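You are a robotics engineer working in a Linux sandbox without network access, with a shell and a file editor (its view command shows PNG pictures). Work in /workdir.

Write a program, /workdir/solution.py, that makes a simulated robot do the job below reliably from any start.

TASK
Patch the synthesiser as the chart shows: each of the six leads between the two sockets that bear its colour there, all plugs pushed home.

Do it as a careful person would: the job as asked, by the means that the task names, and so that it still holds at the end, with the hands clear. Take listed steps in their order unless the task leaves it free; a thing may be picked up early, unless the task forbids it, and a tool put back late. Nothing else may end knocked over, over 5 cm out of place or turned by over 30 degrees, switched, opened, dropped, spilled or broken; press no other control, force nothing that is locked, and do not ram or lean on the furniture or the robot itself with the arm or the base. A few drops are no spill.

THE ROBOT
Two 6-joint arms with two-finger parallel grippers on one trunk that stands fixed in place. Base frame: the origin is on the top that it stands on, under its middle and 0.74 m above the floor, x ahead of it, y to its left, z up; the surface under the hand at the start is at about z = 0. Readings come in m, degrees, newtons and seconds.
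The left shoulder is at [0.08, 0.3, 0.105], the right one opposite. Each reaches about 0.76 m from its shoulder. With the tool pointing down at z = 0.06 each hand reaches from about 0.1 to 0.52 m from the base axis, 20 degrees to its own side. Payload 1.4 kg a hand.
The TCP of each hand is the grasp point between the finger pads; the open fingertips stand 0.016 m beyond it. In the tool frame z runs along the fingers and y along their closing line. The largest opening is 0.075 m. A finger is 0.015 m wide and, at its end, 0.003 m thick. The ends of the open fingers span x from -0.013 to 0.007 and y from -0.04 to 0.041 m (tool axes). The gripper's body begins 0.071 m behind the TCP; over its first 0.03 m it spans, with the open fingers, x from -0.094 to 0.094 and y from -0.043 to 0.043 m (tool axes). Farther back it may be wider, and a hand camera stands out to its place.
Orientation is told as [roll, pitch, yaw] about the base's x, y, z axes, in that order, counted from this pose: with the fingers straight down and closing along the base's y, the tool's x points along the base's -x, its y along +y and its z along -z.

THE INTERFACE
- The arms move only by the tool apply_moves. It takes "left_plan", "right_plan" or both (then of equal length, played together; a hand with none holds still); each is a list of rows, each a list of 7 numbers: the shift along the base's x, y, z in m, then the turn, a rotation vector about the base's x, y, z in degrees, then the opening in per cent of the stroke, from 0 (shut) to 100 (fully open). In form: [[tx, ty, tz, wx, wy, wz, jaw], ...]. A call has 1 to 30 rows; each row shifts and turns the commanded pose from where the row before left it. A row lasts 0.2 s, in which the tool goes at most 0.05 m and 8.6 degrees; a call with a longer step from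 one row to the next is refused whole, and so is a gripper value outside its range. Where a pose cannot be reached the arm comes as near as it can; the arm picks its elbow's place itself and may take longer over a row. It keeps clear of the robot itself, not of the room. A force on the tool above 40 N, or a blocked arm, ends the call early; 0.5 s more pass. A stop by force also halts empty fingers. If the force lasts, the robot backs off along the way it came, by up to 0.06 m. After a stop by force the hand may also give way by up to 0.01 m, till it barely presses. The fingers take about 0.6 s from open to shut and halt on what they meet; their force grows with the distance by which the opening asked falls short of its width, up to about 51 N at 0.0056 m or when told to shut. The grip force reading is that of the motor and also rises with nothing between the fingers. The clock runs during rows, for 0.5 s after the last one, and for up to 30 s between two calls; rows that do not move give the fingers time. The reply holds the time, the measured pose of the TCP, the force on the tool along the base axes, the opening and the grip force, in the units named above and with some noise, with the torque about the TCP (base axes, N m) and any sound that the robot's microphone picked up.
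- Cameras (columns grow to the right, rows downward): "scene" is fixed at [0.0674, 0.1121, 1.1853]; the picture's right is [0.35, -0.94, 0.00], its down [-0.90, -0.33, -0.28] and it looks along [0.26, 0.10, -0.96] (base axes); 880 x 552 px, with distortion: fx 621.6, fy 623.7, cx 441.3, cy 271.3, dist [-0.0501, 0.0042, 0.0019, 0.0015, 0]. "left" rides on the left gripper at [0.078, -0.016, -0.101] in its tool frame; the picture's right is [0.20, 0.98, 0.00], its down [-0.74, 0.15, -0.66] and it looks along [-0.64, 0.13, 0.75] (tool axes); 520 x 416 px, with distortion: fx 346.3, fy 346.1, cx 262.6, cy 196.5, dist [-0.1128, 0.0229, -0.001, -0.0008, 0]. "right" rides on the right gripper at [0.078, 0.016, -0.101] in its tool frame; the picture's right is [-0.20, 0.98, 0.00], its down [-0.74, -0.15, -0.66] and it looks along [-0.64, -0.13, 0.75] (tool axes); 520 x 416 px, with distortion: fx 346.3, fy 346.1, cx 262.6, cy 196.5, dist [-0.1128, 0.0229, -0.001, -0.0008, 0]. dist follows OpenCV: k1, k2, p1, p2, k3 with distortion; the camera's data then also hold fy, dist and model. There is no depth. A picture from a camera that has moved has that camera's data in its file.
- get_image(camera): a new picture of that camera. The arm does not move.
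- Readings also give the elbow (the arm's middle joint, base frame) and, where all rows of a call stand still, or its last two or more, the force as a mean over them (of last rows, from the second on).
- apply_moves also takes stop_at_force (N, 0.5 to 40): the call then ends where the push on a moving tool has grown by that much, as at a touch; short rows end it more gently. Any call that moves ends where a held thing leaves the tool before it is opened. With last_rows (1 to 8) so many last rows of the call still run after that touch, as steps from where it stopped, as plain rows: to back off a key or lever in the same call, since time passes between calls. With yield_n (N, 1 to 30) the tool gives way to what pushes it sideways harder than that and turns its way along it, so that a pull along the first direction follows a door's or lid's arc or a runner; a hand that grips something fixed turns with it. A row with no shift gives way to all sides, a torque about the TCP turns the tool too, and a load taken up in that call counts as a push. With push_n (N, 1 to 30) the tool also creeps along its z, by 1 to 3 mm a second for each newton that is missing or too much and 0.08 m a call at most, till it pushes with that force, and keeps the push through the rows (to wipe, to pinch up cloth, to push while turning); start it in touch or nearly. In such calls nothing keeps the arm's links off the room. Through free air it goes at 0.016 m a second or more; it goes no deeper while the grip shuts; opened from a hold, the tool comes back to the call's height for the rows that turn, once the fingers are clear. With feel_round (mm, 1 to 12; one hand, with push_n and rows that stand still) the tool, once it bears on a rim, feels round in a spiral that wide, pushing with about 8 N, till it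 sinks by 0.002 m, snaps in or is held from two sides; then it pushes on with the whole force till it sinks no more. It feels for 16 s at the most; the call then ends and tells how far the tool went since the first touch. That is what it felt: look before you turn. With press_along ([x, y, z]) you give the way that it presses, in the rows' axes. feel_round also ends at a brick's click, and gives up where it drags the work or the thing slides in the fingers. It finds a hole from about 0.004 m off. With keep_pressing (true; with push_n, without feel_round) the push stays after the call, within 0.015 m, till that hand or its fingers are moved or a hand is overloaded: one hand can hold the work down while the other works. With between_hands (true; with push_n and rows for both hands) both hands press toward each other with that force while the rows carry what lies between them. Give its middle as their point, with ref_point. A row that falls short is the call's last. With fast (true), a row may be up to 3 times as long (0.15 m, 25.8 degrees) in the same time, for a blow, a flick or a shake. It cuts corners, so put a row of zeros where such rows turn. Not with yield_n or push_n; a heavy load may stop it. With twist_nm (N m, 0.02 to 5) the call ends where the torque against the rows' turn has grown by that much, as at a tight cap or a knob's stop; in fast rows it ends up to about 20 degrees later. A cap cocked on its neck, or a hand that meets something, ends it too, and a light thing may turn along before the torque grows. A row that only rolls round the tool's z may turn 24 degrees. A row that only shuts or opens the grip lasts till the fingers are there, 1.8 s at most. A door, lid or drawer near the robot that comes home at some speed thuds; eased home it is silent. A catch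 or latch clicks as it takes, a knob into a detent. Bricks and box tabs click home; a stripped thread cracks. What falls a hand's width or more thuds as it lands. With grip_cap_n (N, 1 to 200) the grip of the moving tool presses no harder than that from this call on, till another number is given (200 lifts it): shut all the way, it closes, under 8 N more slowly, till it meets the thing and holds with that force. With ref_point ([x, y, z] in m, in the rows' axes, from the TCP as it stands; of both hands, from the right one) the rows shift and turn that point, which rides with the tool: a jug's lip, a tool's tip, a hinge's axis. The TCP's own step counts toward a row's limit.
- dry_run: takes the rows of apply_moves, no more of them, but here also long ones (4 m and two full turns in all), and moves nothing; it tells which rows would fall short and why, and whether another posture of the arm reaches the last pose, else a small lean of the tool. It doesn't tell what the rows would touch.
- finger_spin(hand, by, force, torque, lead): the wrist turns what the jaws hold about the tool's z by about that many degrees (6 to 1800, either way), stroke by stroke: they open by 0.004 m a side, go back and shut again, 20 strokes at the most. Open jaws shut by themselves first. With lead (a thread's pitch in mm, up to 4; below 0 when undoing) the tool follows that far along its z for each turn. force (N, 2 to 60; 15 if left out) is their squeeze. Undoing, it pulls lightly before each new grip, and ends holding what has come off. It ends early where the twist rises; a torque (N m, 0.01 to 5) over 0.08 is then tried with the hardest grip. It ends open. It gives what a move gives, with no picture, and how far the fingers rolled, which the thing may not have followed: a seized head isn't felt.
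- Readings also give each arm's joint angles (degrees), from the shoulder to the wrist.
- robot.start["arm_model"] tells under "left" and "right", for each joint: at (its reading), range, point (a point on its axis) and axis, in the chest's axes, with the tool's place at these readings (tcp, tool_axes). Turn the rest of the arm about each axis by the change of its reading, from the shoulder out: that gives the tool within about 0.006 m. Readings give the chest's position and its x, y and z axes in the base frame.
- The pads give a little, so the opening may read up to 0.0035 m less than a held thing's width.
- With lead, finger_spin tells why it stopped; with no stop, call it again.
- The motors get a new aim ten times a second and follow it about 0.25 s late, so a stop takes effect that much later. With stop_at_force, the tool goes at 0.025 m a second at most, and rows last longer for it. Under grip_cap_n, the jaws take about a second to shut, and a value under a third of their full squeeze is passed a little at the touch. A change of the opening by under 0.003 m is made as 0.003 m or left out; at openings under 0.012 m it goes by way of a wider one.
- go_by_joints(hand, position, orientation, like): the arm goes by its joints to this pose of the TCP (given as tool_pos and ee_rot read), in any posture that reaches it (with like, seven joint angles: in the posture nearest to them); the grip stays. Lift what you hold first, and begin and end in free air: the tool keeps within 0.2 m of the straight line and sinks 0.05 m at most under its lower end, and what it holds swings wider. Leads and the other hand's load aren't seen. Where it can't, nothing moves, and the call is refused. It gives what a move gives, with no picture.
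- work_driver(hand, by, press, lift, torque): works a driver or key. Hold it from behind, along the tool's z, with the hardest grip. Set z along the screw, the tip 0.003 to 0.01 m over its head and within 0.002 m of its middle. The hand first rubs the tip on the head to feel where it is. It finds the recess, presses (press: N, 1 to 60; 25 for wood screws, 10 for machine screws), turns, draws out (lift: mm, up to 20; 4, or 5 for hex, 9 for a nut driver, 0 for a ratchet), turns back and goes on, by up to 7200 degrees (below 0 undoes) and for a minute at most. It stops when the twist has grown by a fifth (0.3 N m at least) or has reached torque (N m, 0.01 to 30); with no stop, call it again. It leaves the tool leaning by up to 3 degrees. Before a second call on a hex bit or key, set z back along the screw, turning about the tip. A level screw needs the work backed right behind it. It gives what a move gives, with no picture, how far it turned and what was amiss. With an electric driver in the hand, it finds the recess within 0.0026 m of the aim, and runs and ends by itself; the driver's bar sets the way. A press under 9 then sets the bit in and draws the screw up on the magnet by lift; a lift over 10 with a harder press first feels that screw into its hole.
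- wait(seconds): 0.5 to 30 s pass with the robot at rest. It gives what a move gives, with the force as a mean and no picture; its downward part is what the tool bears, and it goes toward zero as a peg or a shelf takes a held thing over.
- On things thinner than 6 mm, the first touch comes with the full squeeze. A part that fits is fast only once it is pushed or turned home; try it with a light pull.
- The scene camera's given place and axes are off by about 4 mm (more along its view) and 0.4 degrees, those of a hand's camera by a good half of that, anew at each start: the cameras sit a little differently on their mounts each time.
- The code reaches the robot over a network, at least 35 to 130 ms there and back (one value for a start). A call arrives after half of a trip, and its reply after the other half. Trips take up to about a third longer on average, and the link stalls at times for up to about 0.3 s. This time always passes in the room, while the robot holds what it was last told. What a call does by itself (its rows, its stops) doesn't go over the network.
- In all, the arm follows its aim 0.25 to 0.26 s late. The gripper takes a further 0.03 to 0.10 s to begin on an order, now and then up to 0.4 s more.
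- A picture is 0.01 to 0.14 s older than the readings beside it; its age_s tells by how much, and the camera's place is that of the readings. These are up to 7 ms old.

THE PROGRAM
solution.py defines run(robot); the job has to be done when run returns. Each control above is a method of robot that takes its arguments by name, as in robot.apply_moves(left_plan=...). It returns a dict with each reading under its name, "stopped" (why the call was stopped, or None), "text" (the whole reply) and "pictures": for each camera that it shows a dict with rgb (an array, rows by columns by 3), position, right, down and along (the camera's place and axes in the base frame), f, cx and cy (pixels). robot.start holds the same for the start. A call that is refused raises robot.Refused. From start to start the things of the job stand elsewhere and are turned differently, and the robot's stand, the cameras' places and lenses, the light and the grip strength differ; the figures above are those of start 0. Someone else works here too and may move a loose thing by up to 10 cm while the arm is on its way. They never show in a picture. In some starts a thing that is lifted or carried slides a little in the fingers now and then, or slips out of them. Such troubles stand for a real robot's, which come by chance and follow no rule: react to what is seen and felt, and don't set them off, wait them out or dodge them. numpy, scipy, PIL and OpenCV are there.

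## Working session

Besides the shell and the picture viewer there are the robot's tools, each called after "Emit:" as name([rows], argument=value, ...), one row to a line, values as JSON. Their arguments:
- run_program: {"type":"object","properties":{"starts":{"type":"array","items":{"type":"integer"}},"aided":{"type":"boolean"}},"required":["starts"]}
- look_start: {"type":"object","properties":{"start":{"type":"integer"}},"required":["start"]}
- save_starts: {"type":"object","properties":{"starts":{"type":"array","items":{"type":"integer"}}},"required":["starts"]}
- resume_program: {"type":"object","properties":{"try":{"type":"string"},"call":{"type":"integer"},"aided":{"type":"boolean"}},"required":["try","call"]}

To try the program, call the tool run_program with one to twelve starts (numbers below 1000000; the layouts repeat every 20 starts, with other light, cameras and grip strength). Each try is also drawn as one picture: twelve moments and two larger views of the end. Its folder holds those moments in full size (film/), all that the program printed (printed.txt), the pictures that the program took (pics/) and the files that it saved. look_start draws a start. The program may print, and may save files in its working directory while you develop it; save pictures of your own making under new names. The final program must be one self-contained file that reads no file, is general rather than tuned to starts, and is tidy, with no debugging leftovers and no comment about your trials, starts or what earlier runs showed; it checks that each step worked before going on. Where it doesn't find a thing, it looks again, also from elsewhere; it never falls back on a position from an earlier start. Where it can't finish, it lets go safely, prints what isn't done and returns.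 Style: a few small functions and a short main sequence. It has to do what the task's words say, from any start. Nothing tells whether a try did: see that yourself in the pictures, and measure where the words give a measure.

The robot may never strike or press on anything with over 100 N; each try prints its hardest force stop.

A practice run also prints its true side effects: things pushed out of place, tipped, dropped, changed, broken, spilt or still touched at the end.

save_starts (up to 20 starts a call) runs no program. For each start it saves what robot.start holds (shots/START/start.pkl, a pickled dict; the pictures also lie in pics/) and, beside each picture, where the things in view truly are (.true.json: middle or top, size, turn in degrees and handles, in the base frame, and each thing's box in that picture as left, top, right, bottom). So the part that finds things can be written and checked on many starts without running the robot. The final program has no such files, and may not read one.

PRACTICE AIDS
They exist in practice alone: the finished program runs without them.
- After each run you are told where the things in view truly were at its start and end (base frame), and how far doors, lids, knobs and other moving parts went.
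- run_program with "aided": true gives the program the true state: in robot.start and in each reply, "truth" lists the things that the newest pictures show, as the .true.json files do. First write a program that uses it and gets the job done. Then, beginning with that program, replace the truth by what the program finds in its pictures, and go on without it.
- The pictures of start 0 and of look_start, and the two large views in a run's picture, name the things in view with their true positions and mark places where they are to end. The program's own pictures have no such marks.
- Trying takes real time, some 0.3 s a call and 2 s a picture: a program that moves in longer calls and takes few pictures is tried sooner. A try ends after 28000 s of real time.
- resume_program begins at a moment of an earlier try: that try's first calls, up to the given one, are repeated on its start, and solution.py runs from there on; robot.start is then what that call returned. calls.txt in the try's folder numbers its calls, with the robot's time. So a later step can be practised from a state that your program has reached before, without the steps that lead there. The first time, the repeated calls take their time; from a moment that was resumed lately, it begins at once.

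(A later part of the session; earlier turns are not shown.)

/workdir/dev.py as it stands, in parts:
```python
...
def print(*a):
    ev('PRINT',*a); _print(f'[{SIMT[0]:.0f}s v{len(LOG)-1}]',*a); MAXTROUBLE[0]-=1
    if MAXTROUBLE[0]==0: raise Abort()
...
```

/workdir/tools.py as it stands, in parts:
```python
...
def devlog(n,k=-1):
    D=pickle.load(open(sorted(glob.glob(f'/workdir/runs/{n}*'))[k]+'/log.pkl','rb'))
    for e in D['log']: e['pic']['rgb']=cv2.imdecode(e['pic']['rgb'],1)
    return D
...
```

Emit:
run_program(starts=[3,18,7,10], aided=true)

```text
start 3: the program ran to its end; ended at 507 s after 308 calls; force stops 0; side effects: none; picture: runs/030_start3/film.png
truly, at the start (base frame, m): red lead middle [0.469, -0.249, 0.003]; red plug middle [0.36, -0.244, 0.006], turned 97.0 degrees; red plug middle [0.364, -0.279, 0.006], turned 97.0 degrees; yellow lead middle [0.31, 0.45, 0.012]; yellow plug middle [0.203, 0.467, 0.015], turned 90.0 degrees; yellow plug middle [0.203, 0.433, 0.015], turned 90.0 degrees; blue lead middle [0.499, -0.32, 0.003]; blue plug middle [0.391, -0.316, 0.006], turned 97.0 degrees; blue plug middle [0.395, -0.351, 0.006], turned 97.0 degrees; green lead middle [0.31, 0.38, 0.012]; green plug middle [0.203, 0.397, 0.015], turned 90.0 degrees; purple lead middle [0.511, -0.45, 0.003]; purple plug middle [0.419, -0.392, 0.006], turned 67.0 degrees; purple plug middle [0.406, -0.425, 0.006], turned 67.0 degrees; orange lead middle [0.31, -0.08, 0.012]; orange plug middle [0.203, -0.063, 0.015], turned 90.0 degrees
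truly, at the end (base frame, m): red lead middle [0.469, -0.249, 0.003]; red plug middle [0.36, -0.244, 0.006], turned 97.0 degrees; red plug middle [0.364, -0.279, 0.006], turned 97.0 degrees; yellow lead middle [0.31, 0.45, 0.012]; yellow plug middle [0.203, 0.467, 0.015], turned 90.0 degrees; yellow plug middle [0.203, 0.432, 0.015], turned 90.0 degrees; blue lead middle [0.499, -0.32, 0.003]; blue plug middle [0.391, -0.316, 0.006], turned 97.0 degrees; blue plug middle [0.395, -0.351, 0.006], turned 97.0 degrees; green lead middle [0.234, 0.084, 0.049]; green plug middle [0.244, 0.034, 0.015], turned -17.0 degrees; green plug middle [0.281, 0.162, 0.072], turned 102.0 degrees; purple lead middle [0.511, -0.45, 0.003]; purple plug middle [0.419, -0.392, 0.006], turned 67.0 degrees; purple plug middle [0.406, -0.425, 0.006], turned 67.0 degrees; orange lead middle [0.316, -0.015, 0.108]
[456s v83] Socket (4, 1): the plug is not in the fingers.
[491s v88] Socket (4, 1): neither hand can get at the plug.
[499s v90] Socket (4, 1): neither hand can get at the plug.
[506s v92] Socket (4, 1): neither hand can get at the plug.
ABORT
plugged 3 views 93 calls 308 real 682

start 18: the program ran to its end; ended at 584 s after 321 calls; force stops 0; side effects: none; picture: runs/030_start18/film.png
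truly, at the start (base frame, m): red lead middle [0.491, -0.19, 0.003]; red plug middle [0.383, -0.188, 0.006], turned 98.0 degrees; red plug middle [0.388, -0.223, 0.006], turned 98.0 degrees; yellow lead middle [0.339, 0.502, 0.012]; yellow plug middle [0.232, 0.517, 0.015], turned 91.0 degrees; yellow plug middle [0.232, 0.482, 0.015], turned 91.0 degrees; blue lead middle [0.581, -0.237, 0.003]; blue plug middle [0.474, -0.258, 0.006], turned 111.0 degrees; blue plug middle [0.487, -0.291, 0.006], turned 111.0 degrees; green lead middle [0.34, 0.432, 0.012]; green plug middle [0.233, 0.447, 0.015], turned 91.0 degrees; green plug middle [0.233, 0.412, 0.015], turned 91.0 degrees; purple lead middle [0.603, -0.427, 0.003]; purple plug middle [0.515, -0.363, 0.006], turned 63.0 degrees; purple plug middle [0.5, -0.394, 0.006], turned 63.0 degrees; orange lead middle [0.349, -0.028, 0.012]
truly, at the end (base frame, m): red lead middle [0.491, -0.19, 0.003]; red plug middle [0.383, -0.188, 0.006], turned 98.0 degrees; red plug middle [0.388, -0.223, 0.006], turned 98.0 degrees; yellow lead middle [0.339, 0.502, 0.012]; yellow plug middle [0.231, 0.517, 0.015], turned 91.0 degrees; yellow plug middle [0.232, 0.482, 0.015], turned 91.0 degrees; blue lead middle [0.581, -0.237, 0.003]; blue plug middle [0.474, -0.258, 0.006], turned 111.0 degrees; blue plug middle [0.487, -0.291, 0.006], turned 111.0 degrees; green lead middle [0.317, 0.133, 0.086]; green plug middle [0.277, 0.097, 0.023], turned 14.0 degrees; green plug middle [0.316, 0.214, 0.072], turned 87.0 degrees; purple lead middle [0.603, -0.427, 0.003]; purple plug middle [0.515, -0.363, 0.006], turned 63.0 degrees; purple plug middle [0.5, -0.394, 0.006], turned 63.0 degrees; orange lead middle [0.344, 0.117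, 0.087]
[260s v49] Socket (4, 2): the pin did not go into the socket.
[541s v77] Socket (4, 1): the plug does not turn in the fingers.
[570s v82] Socket (4, 1): neither hand can get at the plug.
[584s v84] Socket (4, 1): neither hand can get at the plug.
ABORT
plugged 3 views 85 calls 321 real 723

start 7: the program ran to its end; ended at 339 s after 137 calls; force stops 0; side effects: none; picture: runs/030_start7/film.png
truly, at the start (base frame, m): red lead middle [0.498, -0.306, 0.003]; red plug middle [0.391, -0.286, 0.006], turned 89.0 degrees; red plug middle [0.39, -0.321, 0.006], turned 89.0 degrees; yellow lead middle [0.337, 0.403, 0.012]; yellow plug middle [0.229, 0.418, 0.015], turned 91.0 degrees; yellow plug middle [0.23, 0.383, 0.015], turned 91.0 degrees; blue lead middle [0.629, -0.351, 0.003]; blue plug middle [0.521, -0.363, 0.006], turned 106.0 degrees; blue plug middle [0.531, -0.397, 0.006], turned 106.0 degrees; green lead middle [0.338, 0.333, 0.012]; green plug middle [0.23, 0.348, 0.015], turned 91.0 degrees; green plug middle [0.231, 0.313, 0.015], turned 91.0 degrees; purple lead middle [0.549, -0.429, 0.003]; purple plug middle [0.447, -0.465, 0.006], turned 119.0 degrees; purple plug middle [0.463, -0.495, 0.006], turned 118.0 degrees; orange lead middle [0.346, -0.127, 0.012]
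truly, at the end (base frame, m): red lead middle [0.498, -0.306, 0.003]; red plug middle [0.391, -0.286, 0.006], turned 89.0 degrees; red plug middle [0.39, -0.321, 0.006], turned 89.0 degrees; yellow lead middle [0.336, 0.403, 0.012]; yellow plug middle [0.229, 0.418, 0.015], turned 91.0 degrees; yellow plug middle [0.23, 0.384, 0.015], turned 91.0 degrees; blue lead middle [0.629, -0.351, 0.003]; blue plug middle [0.521, -0.363, 0.006], turned 106.0 degrees; blue plug middle [0.531, -0.397, 0.006], turned 106.0 degrees; green lead middle [0.338, 0.333, 0.012]; green plug middle [0.23, 0.348, 0.015], turned 91.0 degrees; green plug middle [0.231, 0.314, 0.015], turned 92.0 degrees; purple lead middle [0.549, -0.429, 0.003]; purple plug middle [0.447, -0.465, 0.006], turned 119.0 degrees; purple plug middle [0.463, -0.495, 0.006], turned 118.0 degrees; orange lead middle [0.142, 0.071, 0.023]
[98s v12] Socket (5, 0): the left hand cannot reach [ 0.306 -0.084  0.061].
[257s v24] Socket (5, 0): the socket is out of reach with the plug held so.
[317s v28] Socket (5, 0): the plug is not in the fingers.
[339s v30] Socket (5, 0): neither hand can get at the plug.
ABORT
plugged 0 views 31 calls 137 real 329

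start 10: the program ran to its end; ended at 95 s after 39 calls; force stops 0; side effects: none; picture: runs/030_start10/film.png
truly, at the start (base frame, m): red lead middle [0.558, -0.152, 0.003]; red plug middle [0.449, -0.148, 0.006], turned 97.0 degrees; red plug middle [0.454, -0.183, 0.006], turned 97.0 degrees; yellow lead middle [0.325, 0.549, 0.012]; yellow plug middle [0.218, 0.563, 0.015], turned 92.0 degrees; yellow plug middle [0.219, 0.528, 0.015], turned 92.0 degrees; blue lead middle [0.487, -0.213, 0.003]; blue plug middle [0.38, -0.188, 0.006], turned 92.0 degrees; blue plug middle [0.381, -0.223, 0.006], turned 92.0 degrees; green lead middle [0.328, 0.479, 0.012]; green plug middle [0.22, 0.493, 0.015], turned 92.0 degrees; green plug middle [0.221, 0.458, 0.015], turned 92.0 degrees; purple lead middle [0.495, -0.307, 0.003]; purple plug middle [0.387, -0.315, 0.006], turned 104.0 degrees; purple plug middle [0.395, -0.349, 0.006], turned 104.0 degrees; orange lead middle [0.343, 0.019, 0.012]
truly, at the end (base frame, m): red lead middle [0.558, -0.152, 0.003]; red plug middle [0.449, -0.148, 0.006], turned 97.0 degrees; red plug middle [0.454, -0.183, 0.006], turned 97.0 degrees; yellow lead middle [0.325, 0.549, 0.012]; yellow plug middle [0.218, 0.563, 0.015], turned 92.0 degrees; yellow plug middle [0.219, 0.528, 0.015], turned 92.0 degrees; blue lead middle [0.487, -0.213, 0.003]; green lead middle [0.328, 0.479, 0.012]; green plug middle [0.22, 0.493, 0.015], turned 92.0 degrees; green plug middle [0.221, 0.458, 0.015], turned 92.0 degrees; purple lead middle [0.495, -0.307, 0.003]; orange lead middle [0.343, 0.019, 0.012]; patch decay knob middle [0.425, 0.219, 0.068], turned to 153.0 degrees (shut 0.0, open 270.0); patch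 rate knob middle [0.424, 0.265, 0.068], turned to 122.0 degrees (shut 0.0, open 270.0); patch tone knob middle [0.427, 0.173, 0.068], turned to 184.0 degrees (shut 0.0, open 270.0); patch tune knob middle [0.422, 0.311, 0.068], turned to 91.0 degrees (shut 0.0, open 270.0)
truly, parts that move: patch decay knob turns from 0 (shut) to 270 (open) degrees: 153 at the start, 153 to 153 on the way, 153 at the end; patch rate knob turns from 0 (shut) to 270 (open) degrees: 122 at the start, 122 to 122 on the way, 122 at the end; patch tone knob turns from 0 (shut) to 270 (open) degrees: 184 at the start, 184 to 184 on the way, 184 at the end; patch tune knob turns from 0 (shut) to 270 (open) degrees: 91 at the start, 91 to 91 on the way, 91 at the end
Traceback (most recent call last):
  File "solution.py", line 1318, in run
    try: _run(_Robot(robot))
         ~~~~^^^^^^^^^^^^^^^
  File "solution.py", line 1331, in _run
    leads = job.chart()
  File "solution.py", line 983, in chart
    raise Trouble("the chart could not be read")
<run_path>.Trouble: the chart could not be read

plugged 0 views 18 calls 39 real 70
```

```bash
cd /workdir; python3 sum.py 030
```

```text
## 030_start10
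## 030_start18
c20 orange (5, 0): v11[233 -51 18] h-180 d-0 m0.88 La65l12w109 P a26 |(-8,11)...0.4 |(-8,11)...-6.5 push4 => True 120/146
c67 orange (4, 2): F3.7 v23[281 12 12] h-170 d-0 m0.72 Ra135l0w108 v26[208 -49 22] h-90 d-2 m0.77 La-50l0w108 P aNone aNone aNone |(7,-9)...-0.3 |(7,-10)..-0.0 |(7,-10)..-0.1 |(7,-10).-0.1 |(7,-10)...0.0 |(7,-10)...-0.1 
    !! c159 v49 the pin did not go into the socket.
    F0.9 v52[211 109 20] h-82 d-6 m0.89 La-90l0w111 v55[238 -52 20] h-57 d-1 m0.81 La-50l0w108 P a5 |(4,0)..-4.4 push4 => True 365/435
c215 green (2, 2): v62[228 411 16] h-180 d-3 m0.93 La65l0w109 P a22 |(-8,7)T5...-0.1 |(-8,8)T5.-0.4 |(-9,8)T4.-5.2 push6 => True 447/556
c267 green (4, 1): v74[277 377 26] h142 d31 m0.93 La70l12w111 P a50 P a50 P a48 
    !! c302 v77 the plug does not turn in the fingers.
    Finf 
    !! c317 v82 neither hand can get at the plug.
    Finf 
    !! c321 v84 neither hand can get at the plug.
## 030_start3
c19 orange (5, 0): v13[200 -66 13] h179 d16 m0.90 La65l0w109 P a30 |(-10,12)...0.4 |(-9,11)...1.0 |(-9,11)..2.6 |(-10,13)..-3.1 push4 => True 148/176
c89 orange (4, 2): v31[214 -93 16] h-168 d-0 m0.84 La75l0w109 P a33 |(-9,12)..0.5 |(-9,11)...1.7 |(-10,12)...1.0 |(-10,12)...0.7 |(-9,12)...0.8 |(-9,12)...-3.1 push4 => True 260/344
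c176 green (2, 2): v58[199 362 15] h179 d-1 m0.94 La60l0w109 P a34 |(-10,10)T7...1.4 |(-10,10)T6...0.7 |(-10,10)T6...0.7 |(-10,10)T6...-4.4 push4 => True 360/500
c244 green (4, 1): v78[211 352 20] h142 d17 m0.93 La65l0w109 P a42 P a44 P a41 |(-15,14)T6. 
    !! c285 v83 the plug is not in the fingers.
    Finf 
    !! c300 v88 neither hand can get at the plug.
    Finf 
    !! c304 v90 neither hand can get at the plug.
    Finf 
    !! c308 v92 neither hand can get at the plug.
## 030_start7
c18 orange (5, 0): v12[235 -147 12] h-178 d6 m0.91 La70l12w11 P 
    !! c40 v12 the left hand cannot reach [0.306 -0.084 0.061].
    F3.0 v15[275 -85 18] h142 d-5 m0.92 Ra75l0w109 F3.1 v18[245 -84 31] h-160 d30 m0.92 Ra75l-12w11 v21[239 -150 18] h-46 d-2 m0.79 La-45l0w109 P aNone aNone a-5 
    !! c104 v24 the socket is out of reach with the plug held so.
    v27[252 -57 12] h-97 d0 m0.46 La-50l12w108 P 
    !! c128 v28 the plug is not in the fingers.
    Finf 
    !! c137 v30 neither hand can get at the plug.
```

```bash
cd /workdir
grep -E "held_plug|rock|refit|fit_loose" runs/030_start3/ev.txt | sed -n '40,68p' | cut -d' ' -f3- | cut -c1-130; python3 - <<'EOF'
import tools as T
for k,idx in ((1,(72,73,74)),(2,(76,77,78))):
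    D=T.devlog('030',k)
    for i in idx: print(i,D['log'][i]['tag'],[(t['centre'],t['yaw'],t['tilt']) for t in D['log'][i]['truth'] if t['name']=='green plug'])
EOF
grep -E " v7[2-8] " runs/030_start18/ev.txt runs/030_start3/ev.txt | grep -E "loose|refit" | cut -c1-120
```

```text
v43 held_plug orange [-9.5  0.4 12.3] a33 m0.83 tip(4, 2)[ 1.2 -2.8  4.9] tilt0 F-4.3
v43 rock 14 6.6: 1.0/9 False
v44 held_plug orange [-9.6  0.4 12.2] a33 m0.82 tip(4, 2)[-0.1 -1.9  0. ] tilt0 F8.7 PANEL
v45 held_plug orange [-9.4  0.4 12.3] a33 m0.82 tip(4, 2)[-1.2  5.2  3. ] tilt1 F2.1
v46 held_plug orange [-9.5  0.4 12.2] a33 m0.82 tip(4, 2)[0.4 5.5 3.8] tilt1 F-0.6
v47 held_plug orange [-9.5  0.4 12.2] a33 m0.82 tip(4, 2)[-0.7  1.7  2.7] tilt1 F-0.9
v47 rock 14 6.2: 0.7/11 False
v48 held_plug orange [-9.2  0.3 11.7] a33 m0.82 tip(4, 2)[ 1.8 -0.   0. ] tilt1 F10.8 PANEL
v49 held_plug orange [-9.2  0.3 11.7] a33 m0.82 tip(4, 2)[0.3 1.7 4.3] tilt1 F3.4
v50 held_plug orange [-9.1  0.3 11.8] a33 m0.82 tip(4, 2)[-0.   1.1  1.8] tilt1 F-1.9
v51 held_plug orange [-9.1  0.4 11.8] a33 m0.83 tip(4, 2)[ 1.3 -3.5  4.7] tilt1 F-1.3
v51 rock 14 6.2: 0.8/11 False
v52 held_plug orange [-9.4  0.3 11.8] a33 m0.82 tip(4, 2)[ 2.6 -4.9 -0. ] tilt0 F11.1 PANEL
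v53 held_plug orange [-9.2  0.4 11.9] a33 m0.82 tip(4, 2)[0.6 6.9 4.3] tilt1 F1.9
v54 held_plug orange [-9.3  0.3 11.8] a33 m0.82 tip(4, 2)[0.4 5.8 4.8] tilt0 F3.1
v55 held_plug orange [-9.3  0.3 11.8] a33 m0.81 tip(4, 2)[-1.9  2.5  4.1] tilt0 F1.2
v55 rock 14 5.5: -3.1/7 False
v55 rock 19 -3.1: -6.1/15 -6.3/17 -9.3/11 -15.1/14 True
v57 fit_loose_plug [203. 363.  15.] h180 d-1 m0.91
v58 refit_close [199. 362.  15.] h179 d-1 m0.94
v59 held_plug T10/105/z73 lean18 green [-8.3  0.4  7.7] a26 m0.83
v59 held_plug T10/105/z73 lean18 green [-8.6  0.3  7.6] a34 m0.83
v60 held_plug T7/102/z85 lean35 green [-9.6  0.3  9.5] a34 m0.81 tip(2, 2)[-1.2 11.8 -0. ] tilt1 F12.2 PANEL
v61 held_plug T5/102/z89 lean34 green [-9.5  0.3  9.5] a34 m0.82 tip(2, 2)[-3.6  1.4  3.7] tilt1 F0.8
v62 held_plug T5/102/z89 lean34 green [-9.6  0.3  9.5] a34 m0.82 tip(2, 2)[-2.2 -0.   3.1] tilt1 F-2.7
v63 held_plug T5/102/z90 lean34 green [-9.5  0.2  9.6] a34 m0.81 tip(2, 2)[-0.8 -0.6  4.6] tilt0 F-1.1
v63 rock 14 6.4: 1.4/8 False
v64 held_plug T6/102/z86 lean34 green [-10.1   0.5  10.3] a34 m0.81 tip(2, 2)[ 2.4 -2.1  0. ] tilt1 F8.2 PANEL
v65 held_plug T5/103/z90 lean34 green [-10.    0.4  10.4] a34 m0.82 tip(2, 2)[-2.4 -0.2  3.7] tilt1 F-3.2
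72 look_at<find [([0.28, 0.38, 0.024], 43.0, 55), ([0.316, 0.214, 0.072], 86.0, 1)]
73 look_at<measure [([0.28, 0.38, 0.024], 43.0, 55), ([0.316, 0.214, 0.072], 86.0, 1)]
74 take<g [([0.28, 0.38, 0.024], 43.0, 55), ([0.316, 0.214, 0.072], 86.0, 1)]
76 look_at<find [([0.214, 0.354, 0.018], 51.0, 73), ([0.281, 0.163, 0.072], 102.0, 0)]
77 look_at<measure [([0.214, 0.354, 0.018], 51.0, 73), ([0.281, 0.163, 0.072], 102.0, 0)]
78 take<g [([0.214, 0.354, 0.018], 51.0, 73), ([0.281, 0.163, 0.072], 102.0, 0)]
runs/030_start18/ev.txt:454/560 c269 v72 loose_plugs green [278. 376.  20.] h145 d19
runs/030_start18/ev.txt:463/566 c272 v73 fit_loose_plug [277. 376.  26.] h145 d31 m0.91
runs/030_start18/ev.txt:470/570 c274 v74 refit_close [277. 377.  26.] h142 d31 m0.93
runs/030_start3/ev.txt:369/506 c247 v76 loose_plugs green [212. 352.  16.] h141 d3
runs/030_start3/ev.txt:375/511 c249 v77 fit_loose_plug [213. 351.  20.] h141 d17 m0.90
runs/030_start3/ev.txt:382/515 c251 v78 refit_close [211. 352.  20.] h142 d17 m0.93
```

```bash
cd /workdir && wc -l *.py build.sh && cat build.sh
```

```text
    91 base.py
    20 cal1.py
    42 cal2.py
    35 cal3.py
    17 cal4.py
    16 col1.py
   104 dev.py
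    39 e10.py
    20 e2.py
    31 e3.py
    20 e4.py
    24 e5.py
    24 e6.py
    19 e7.py
    20 e8.py
    13 e9.py
    10 kin.py
     6 lim.py
    22 off.py
    11 only.py
   236 p1_arm.py
   523 p2_see.py
   155 p3_plan.py
   308 p4_job.py
    36 pan.py
     7 sh.py
  1338 solution.py
    30 sum.py
    15 t1.py
    14 t10.py
    18 t11.py
    14 t12.py
    23 t2.py
    17 t3.py
    17 t4.py
     7 t5.py
    22 t6.py
    13 t7.py
    37 t8.py
     4 t9.py
    36 tools.py
    16 v.py
    42 vis0.py
    14 x1.py
    19 x2.py
    18 x3.py
    36 x4.py
    25 x5.py
    35 x6.py
    10 x7.py
     2 build.sh
  3671 total
#!/bin/bash
cd /workdir; cat p1_arm.py p2_see.py "$@" > solution.py; python3 -c "import solution"
```

```bash
cd /workdir && cat p1_arm.py
```

```text
"""Patch the synthesiser as its chart shows.

The hand cameras find the socket grid, which also serves to calibrate both arms, and read the
chart. The left hand takes each plug, stands it upright in its fingers against a wall of the
synthesiser and pushes it home. The right hand fetches plugs that lie out of the left one's reach.
Lengths are in metres and angles in degrees; a pose is a position and a rotation matrix.
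"""
import itertools

import cv2
import numpy as np
from scipy.optimize import least_squares

X, Y, Z = np.eye(3)

# The arm. Its joints: base, shoulder, elbow, wrist pitch, wrist swing, wrist roll.
UPPER_ARM, FOREARM, WRIST = 0.264, np.array([0.245, 0, 0.06]), 0.074
PADS = 0.012 * Z                                  # the point that holds a plug, seen from the TCP
HAND = np.array([0.044, 0, 0.1663]) + PADS
TOOL_AHEAD = np.array([[0, 0, 1.0], [0, 1, 0], [-1, 0, 0]])
TOOL_DOWN = np.diag([-1.0, 1, -1])
LOWEST = np.array([-130, -60, -70, -88, -88, -118.0])
HIGHEST = np.array([130, 110, 51, 88, 88, 118.0])
STROKE = 0.075
# Outlines in tool axes, from the pads: a finger as (x, thickness, z), then body and camera.
FINGER = np.array([[[-0.004, 0.003, 0.004], [0.007, 0.003, 0.004]],
                   [[-0.026, 0.009, -0.026], [0.010, 0.009, -0.026]],
                   [[-0.045, 0.024, -0.060], [0.013, 0.024, -0.060]],
                   [[-0.045, 0.026, -0.085], [0.016, 0.026, -0.085]]])
BODY = np.array([[x, y, z] for x in (-0.094, -0.045, 0.02) for y in (-0.043, 0, 0.043)
                 for z in (-0.068, -0.12)]
                + [[x, y, z] for x, z in ((0.09, -0.105), (0.1, -0.14)) for y in (-0.04, 0, 0.04)])


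class Trouble(Exception):
    """A step did not work out."""


def unit(v):
    return np.asarray(v, float) / np.linalg.norm(v)


def distance(a, b):
    return float(np.linalg.norm(np.subtract(a, b)))


def turn(vector):
    """The rotation matrix of a rotation vector."""
    return cv2.Rodrigues(np.radians(np.asarray(vector, float)))[0]


def turn_vector(R):
    return np.degrees(cv2.Rodrigues(R)[0].ravel())


def frame(z, x):
    """Axes with z as given and x as near to the given one as can be."""
    z = unit(z)
    x = unit(x - z * np.dot(x, z))
    return np.column_stack([x, np.cross(z, x), z])


def heading(degrees, dip=0.0):
    a, d = np.radians(degrees), np.radians(dip)
    return np.array([np.cos(a) * np.cos(d), np.sin(a) * np.cos(d), -np.sin(d)])


def bearing(v):
    return np.degrees(np.arctan2(v[1], v[0]))


def forward(foot, q):
    """The pose of the pads at these joint angles."""
    base = turn(q[0] * Z)
    upper, fore, wrist = (base @ turn(a * Y) for a in np.cumsum(q[1:4]))
    R = wrist @ turn(q[4] * Z) @ turn(q[5] * X) @ TOOL_AHEAD
    links = 0.02 * base[:, 0] + UPPER_ARM * upper[:, 2] + fore @ FOREARM + WRIST * wrist[:, 0]
    return foot + links + R @ HAND, R


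def inverse(foot, p, R):
    """The joint angles for a pose of the pads, or None beyond the arm's length."""
    w = p - R @ HAND - foot
    M = turn(-bearing(w) * Z) @ R @ TOOL_AHEAD.T
    pitch = np.arctan2(-M[2, 0], M[0, 0])
    pitch += 2 * np.pi * (pitch < -2)
    u, v = np.hypot(*w[:2]) - 0.02 - WRIST * np.cos(pitch), w[2] + WRIST * np.sin(pitch)
    d, a, b = np.hypot(u, v), UPPER_ARM, np.linalg.norm(FOREARM)
    if not 0.06 < d < a + b:
        return None
    shoulder = np.arctan2(u, v) - np.arccos((a * a + d * d - b * b) / (2 * a * d))
    elbow = np.arccos((d * d - a * a - b * b) / (2 * a * b)) - np.arctan2(FOREARM[0], FOREARM[2])
    return np.r_[bearing(w), np.degrees([shoulder, elbow, pitch - shoulder - elbow,
                                         np.arcsin(M[1, 0]), np.arctan2(-M[1, 2], M[1, 1])])]


def finger_points(width):
    """Corner points of both fingers at this opening: finger, station, corner, xyz."""
    inner = FINGER * [1, 0, 1]
    one = np.concatenate([inner, FINGER], axis=1) + Y * width / 2
    return np.array([one, one * [1, -1, 1]])


class Arm:
    """One arm with its camera. Poses are true ones: the readings put right by `errors`."""

    def __init__(self, robot, name):
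        self.robot, self.name = robot, name
        start = robot.start
        base_joint = start["arm_model"][name]["point"][0]
        self.foot = np.add(start["chest position"], np.multiply(base_joint, [1, 1, 0]))
        self.errors = np.zeros(12)       # of the joints' zeros, the camera's turn and its place
        self.white = np.ones(3)          # the colour of the panel in this camera
        self.opening = STROKE
        self.note(start)
        self.aim = p, R = self.read
        camera = start["pictures"][name]
        self.mount = R.T @ (camera["position"] - p), R.T @ camera_axes(camera)

    def note(self, reply):
        roll, pitch, yaw = reply[self.name + "_ee_rot"]
        R = turn(yaw * Z) @ turn(pitch * Y) @ turn(roll * X) @ TOOL_DOWN
        self.read = reply[self.name + "_tool_pos"] + R @ PADS, R
        self.width, self.force = reply[self.name + "_grip_width"], reply[self.name + "_ft_force"]

    def true_pose(self, read=None, errors=None):
        errors = self.errors if errors is None else errors
        return forward(self.foot, inverse(self.foot, *(read or self.read)) + errors[:6])

    def camera_pose(self, p, R, errors=None):
        errors = self.errors if errors is None else errors
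        return p + R @ (self.mount[0] + errors[9:]), R @ turn(errors[6:9]) @ self.mount[1]

    def joints(self, p, R):
        q = inverse(self.foot, p, R)
        return None if q is None else q - self.errors[:6]

    def slack(self, p, R):
        """How far the nearest joint is from its limit at this pose."""
        q = self.joints(p, R)
        return -90.0 if q is None else min((q - LOWEST).min(), (HIGHEST - q).min())

    def outward(self, p):
        return unit((p - self.foot) * [1, 1, 0])

    def reachable(self, p, R):
        """The pose leant, and if need be moved, outward or inward as little as it takes to be in reach."""
        out = self.outward(p)
        for shift, lean in itertools.product((0, 0.03, -0.03, 0.06, -0.06, 0.1), sorted(range(-40, 80, 2), key=abs)):
            pose = p + out * shift, turn(lean * np.cross(out, Z)) @ R
            if self.slack(*pose) > 2:
                return pose
        raise Trouble(f"the {self.name} hand cannot reach {np.round(p, 3)}")

    def follow(self, poses, step=0.04, **options):
        """Go through these poses, in rows of at most `step`; gives the replies' text."""
        rows = []
        for pose in poses:
            if self.slack(*pose) < 0:
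                raise Trouble(f"the {self.name} hand cannot reach {np.round(pose[0], 3)}")
        for pose in poses:
            (p0, R0), (p1, R1) = self.aim, forward(self.foot, self.joints(*pose))
            shift, twist = p1 - R1 @ PADS - p0 + R0 @ PADS, turn_vector(R1 @ R0.T)
            count = 1 + int(max(np.linalg.norm(shift) / step, np.linalg.norm(twist) / 8))
            rows += [np.r_[shift, twist] / count] * count
            self.aim = p1, R1
        return "".join(self.send(rows[i:i + 30], **options) for i in range(0, len(rows), 30))

    def send(self, rows, **options):
        plan = [[*map(float, row), 100 * self.opening / STROKE] for row in rows]
        reply = self.robot.apply_moves(**{self.name + "_plan": plan}, **options)
        self.note(reply)
        if reply["stopped"] or "out of reach" in reply["text"]:
            self.aim = self.read
            raise Trouble(f"the {self.name} arm stopped short: {reply['stopped']}")
        return reply["text"]

    def grip(self, opening, squeeze=200):
        self.opening = opening
        self.send([np.zeros(6)], grip_cap_n=squeeze)

    def shift(self, by, step=0.02):
        """Move the aim by this much, whatever the hand touches."""
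        p, R = self.true_pose(self.aim)
        return self.follow([(p + by, R)], step)

    def lift(self, by):
        """Stop pressing and rise this far from where the hand is."""
        self.follow([(self.true_pose()[0] + Z * by, self.true_pose(self.aim)[1])], 0.02)

    def go(self, p, R, step=0.02):
        """Go from free air straight to a nearby pose, making up for the arm's sag."""
        self.aim = self.read
        self.follow([(p, R)], step)

    def way(self, p, R, height):
        """Poses that lead up to `height`, across and down to the given pose."""
        p0, R0 = self.true_pose()
        q0, q1 = inverse(self.foot, p0, R0), inverse(self.foot, *self.reachable(p, R))
        top0, top1 = (np.r_[a[:2], max(a[2], height)] for a in (p0, p))
        radii = [distance(a[:2], self.foot[:2]) for a in (p0, p)]
        bearings = [bearing(a - self.foot) for a in (p0, p)]
        poses = [(p0 + (top0 - p0) * k, R0) for k in (0.25, 0.5, 1) if height > p0[2]]
        count = 1 + int(max(distance(top0, top1) / 0.035, np.abs(q1 - q0).max() / 7))
        for k in np.linspace(0, 1, count + 1)[1:]:
            radius, angle, z = (np.interp(k, (0, 1), pair) for pair in (radii, bearings, (top0[2], top1[2])))
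            poses.append((np.r_[(self.foot + radius * heading(angle))[:2], z],
                          forward(self.foot, q0 + (q1 - q0) * k)[1]))
        poses += [(top1 + (p - top1) * k, R) for k in (0.5, 0.75, 1) if height > p[2]]
        return [self.reachable(*pose) for pose in poses]

    def travel(self, p, R, height=0.16):
        self.aim = self.read
        self.follow(self.way(p, R, height))

    def view_pose(self, eye, target, camera_side=None):
        """The pose that puts the camera near `eye` with `target` in sight beyond the fingers."""
        sight = unit([0, -0.22, 1])

        def misfit(q):
            place, axes = self.camera_pose(*forward(self.foot, q + self.errors[:6]))
            return np.r_[(place - eye) * 4, (axes @ sight - unit(target - place)) * 5,
                         (q[5] - (camera_side or 0)) * (0.02 if camera_side else 0.002)]

        guess = [np.clip(bearing(eye - self.foot), -90, 90), 0, 0, 50, 0, camera_side or 0]
        q = least_squares(misfit, guess, bounds=(LOWEST + 7, HIGHEST - 7), max_nfev=30).x
        return forward(self.foot, q + self.errors[:6])

    def look(self):
        return View(self, self.robot.get_image(camera=self.name)["pictures"][self.name])


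def camera_axes(camera):
    left, _, right = np.linalg.svd(np.column_stack([camera["right"], camera["down"], camera["along"]]))
    return left @ right
```

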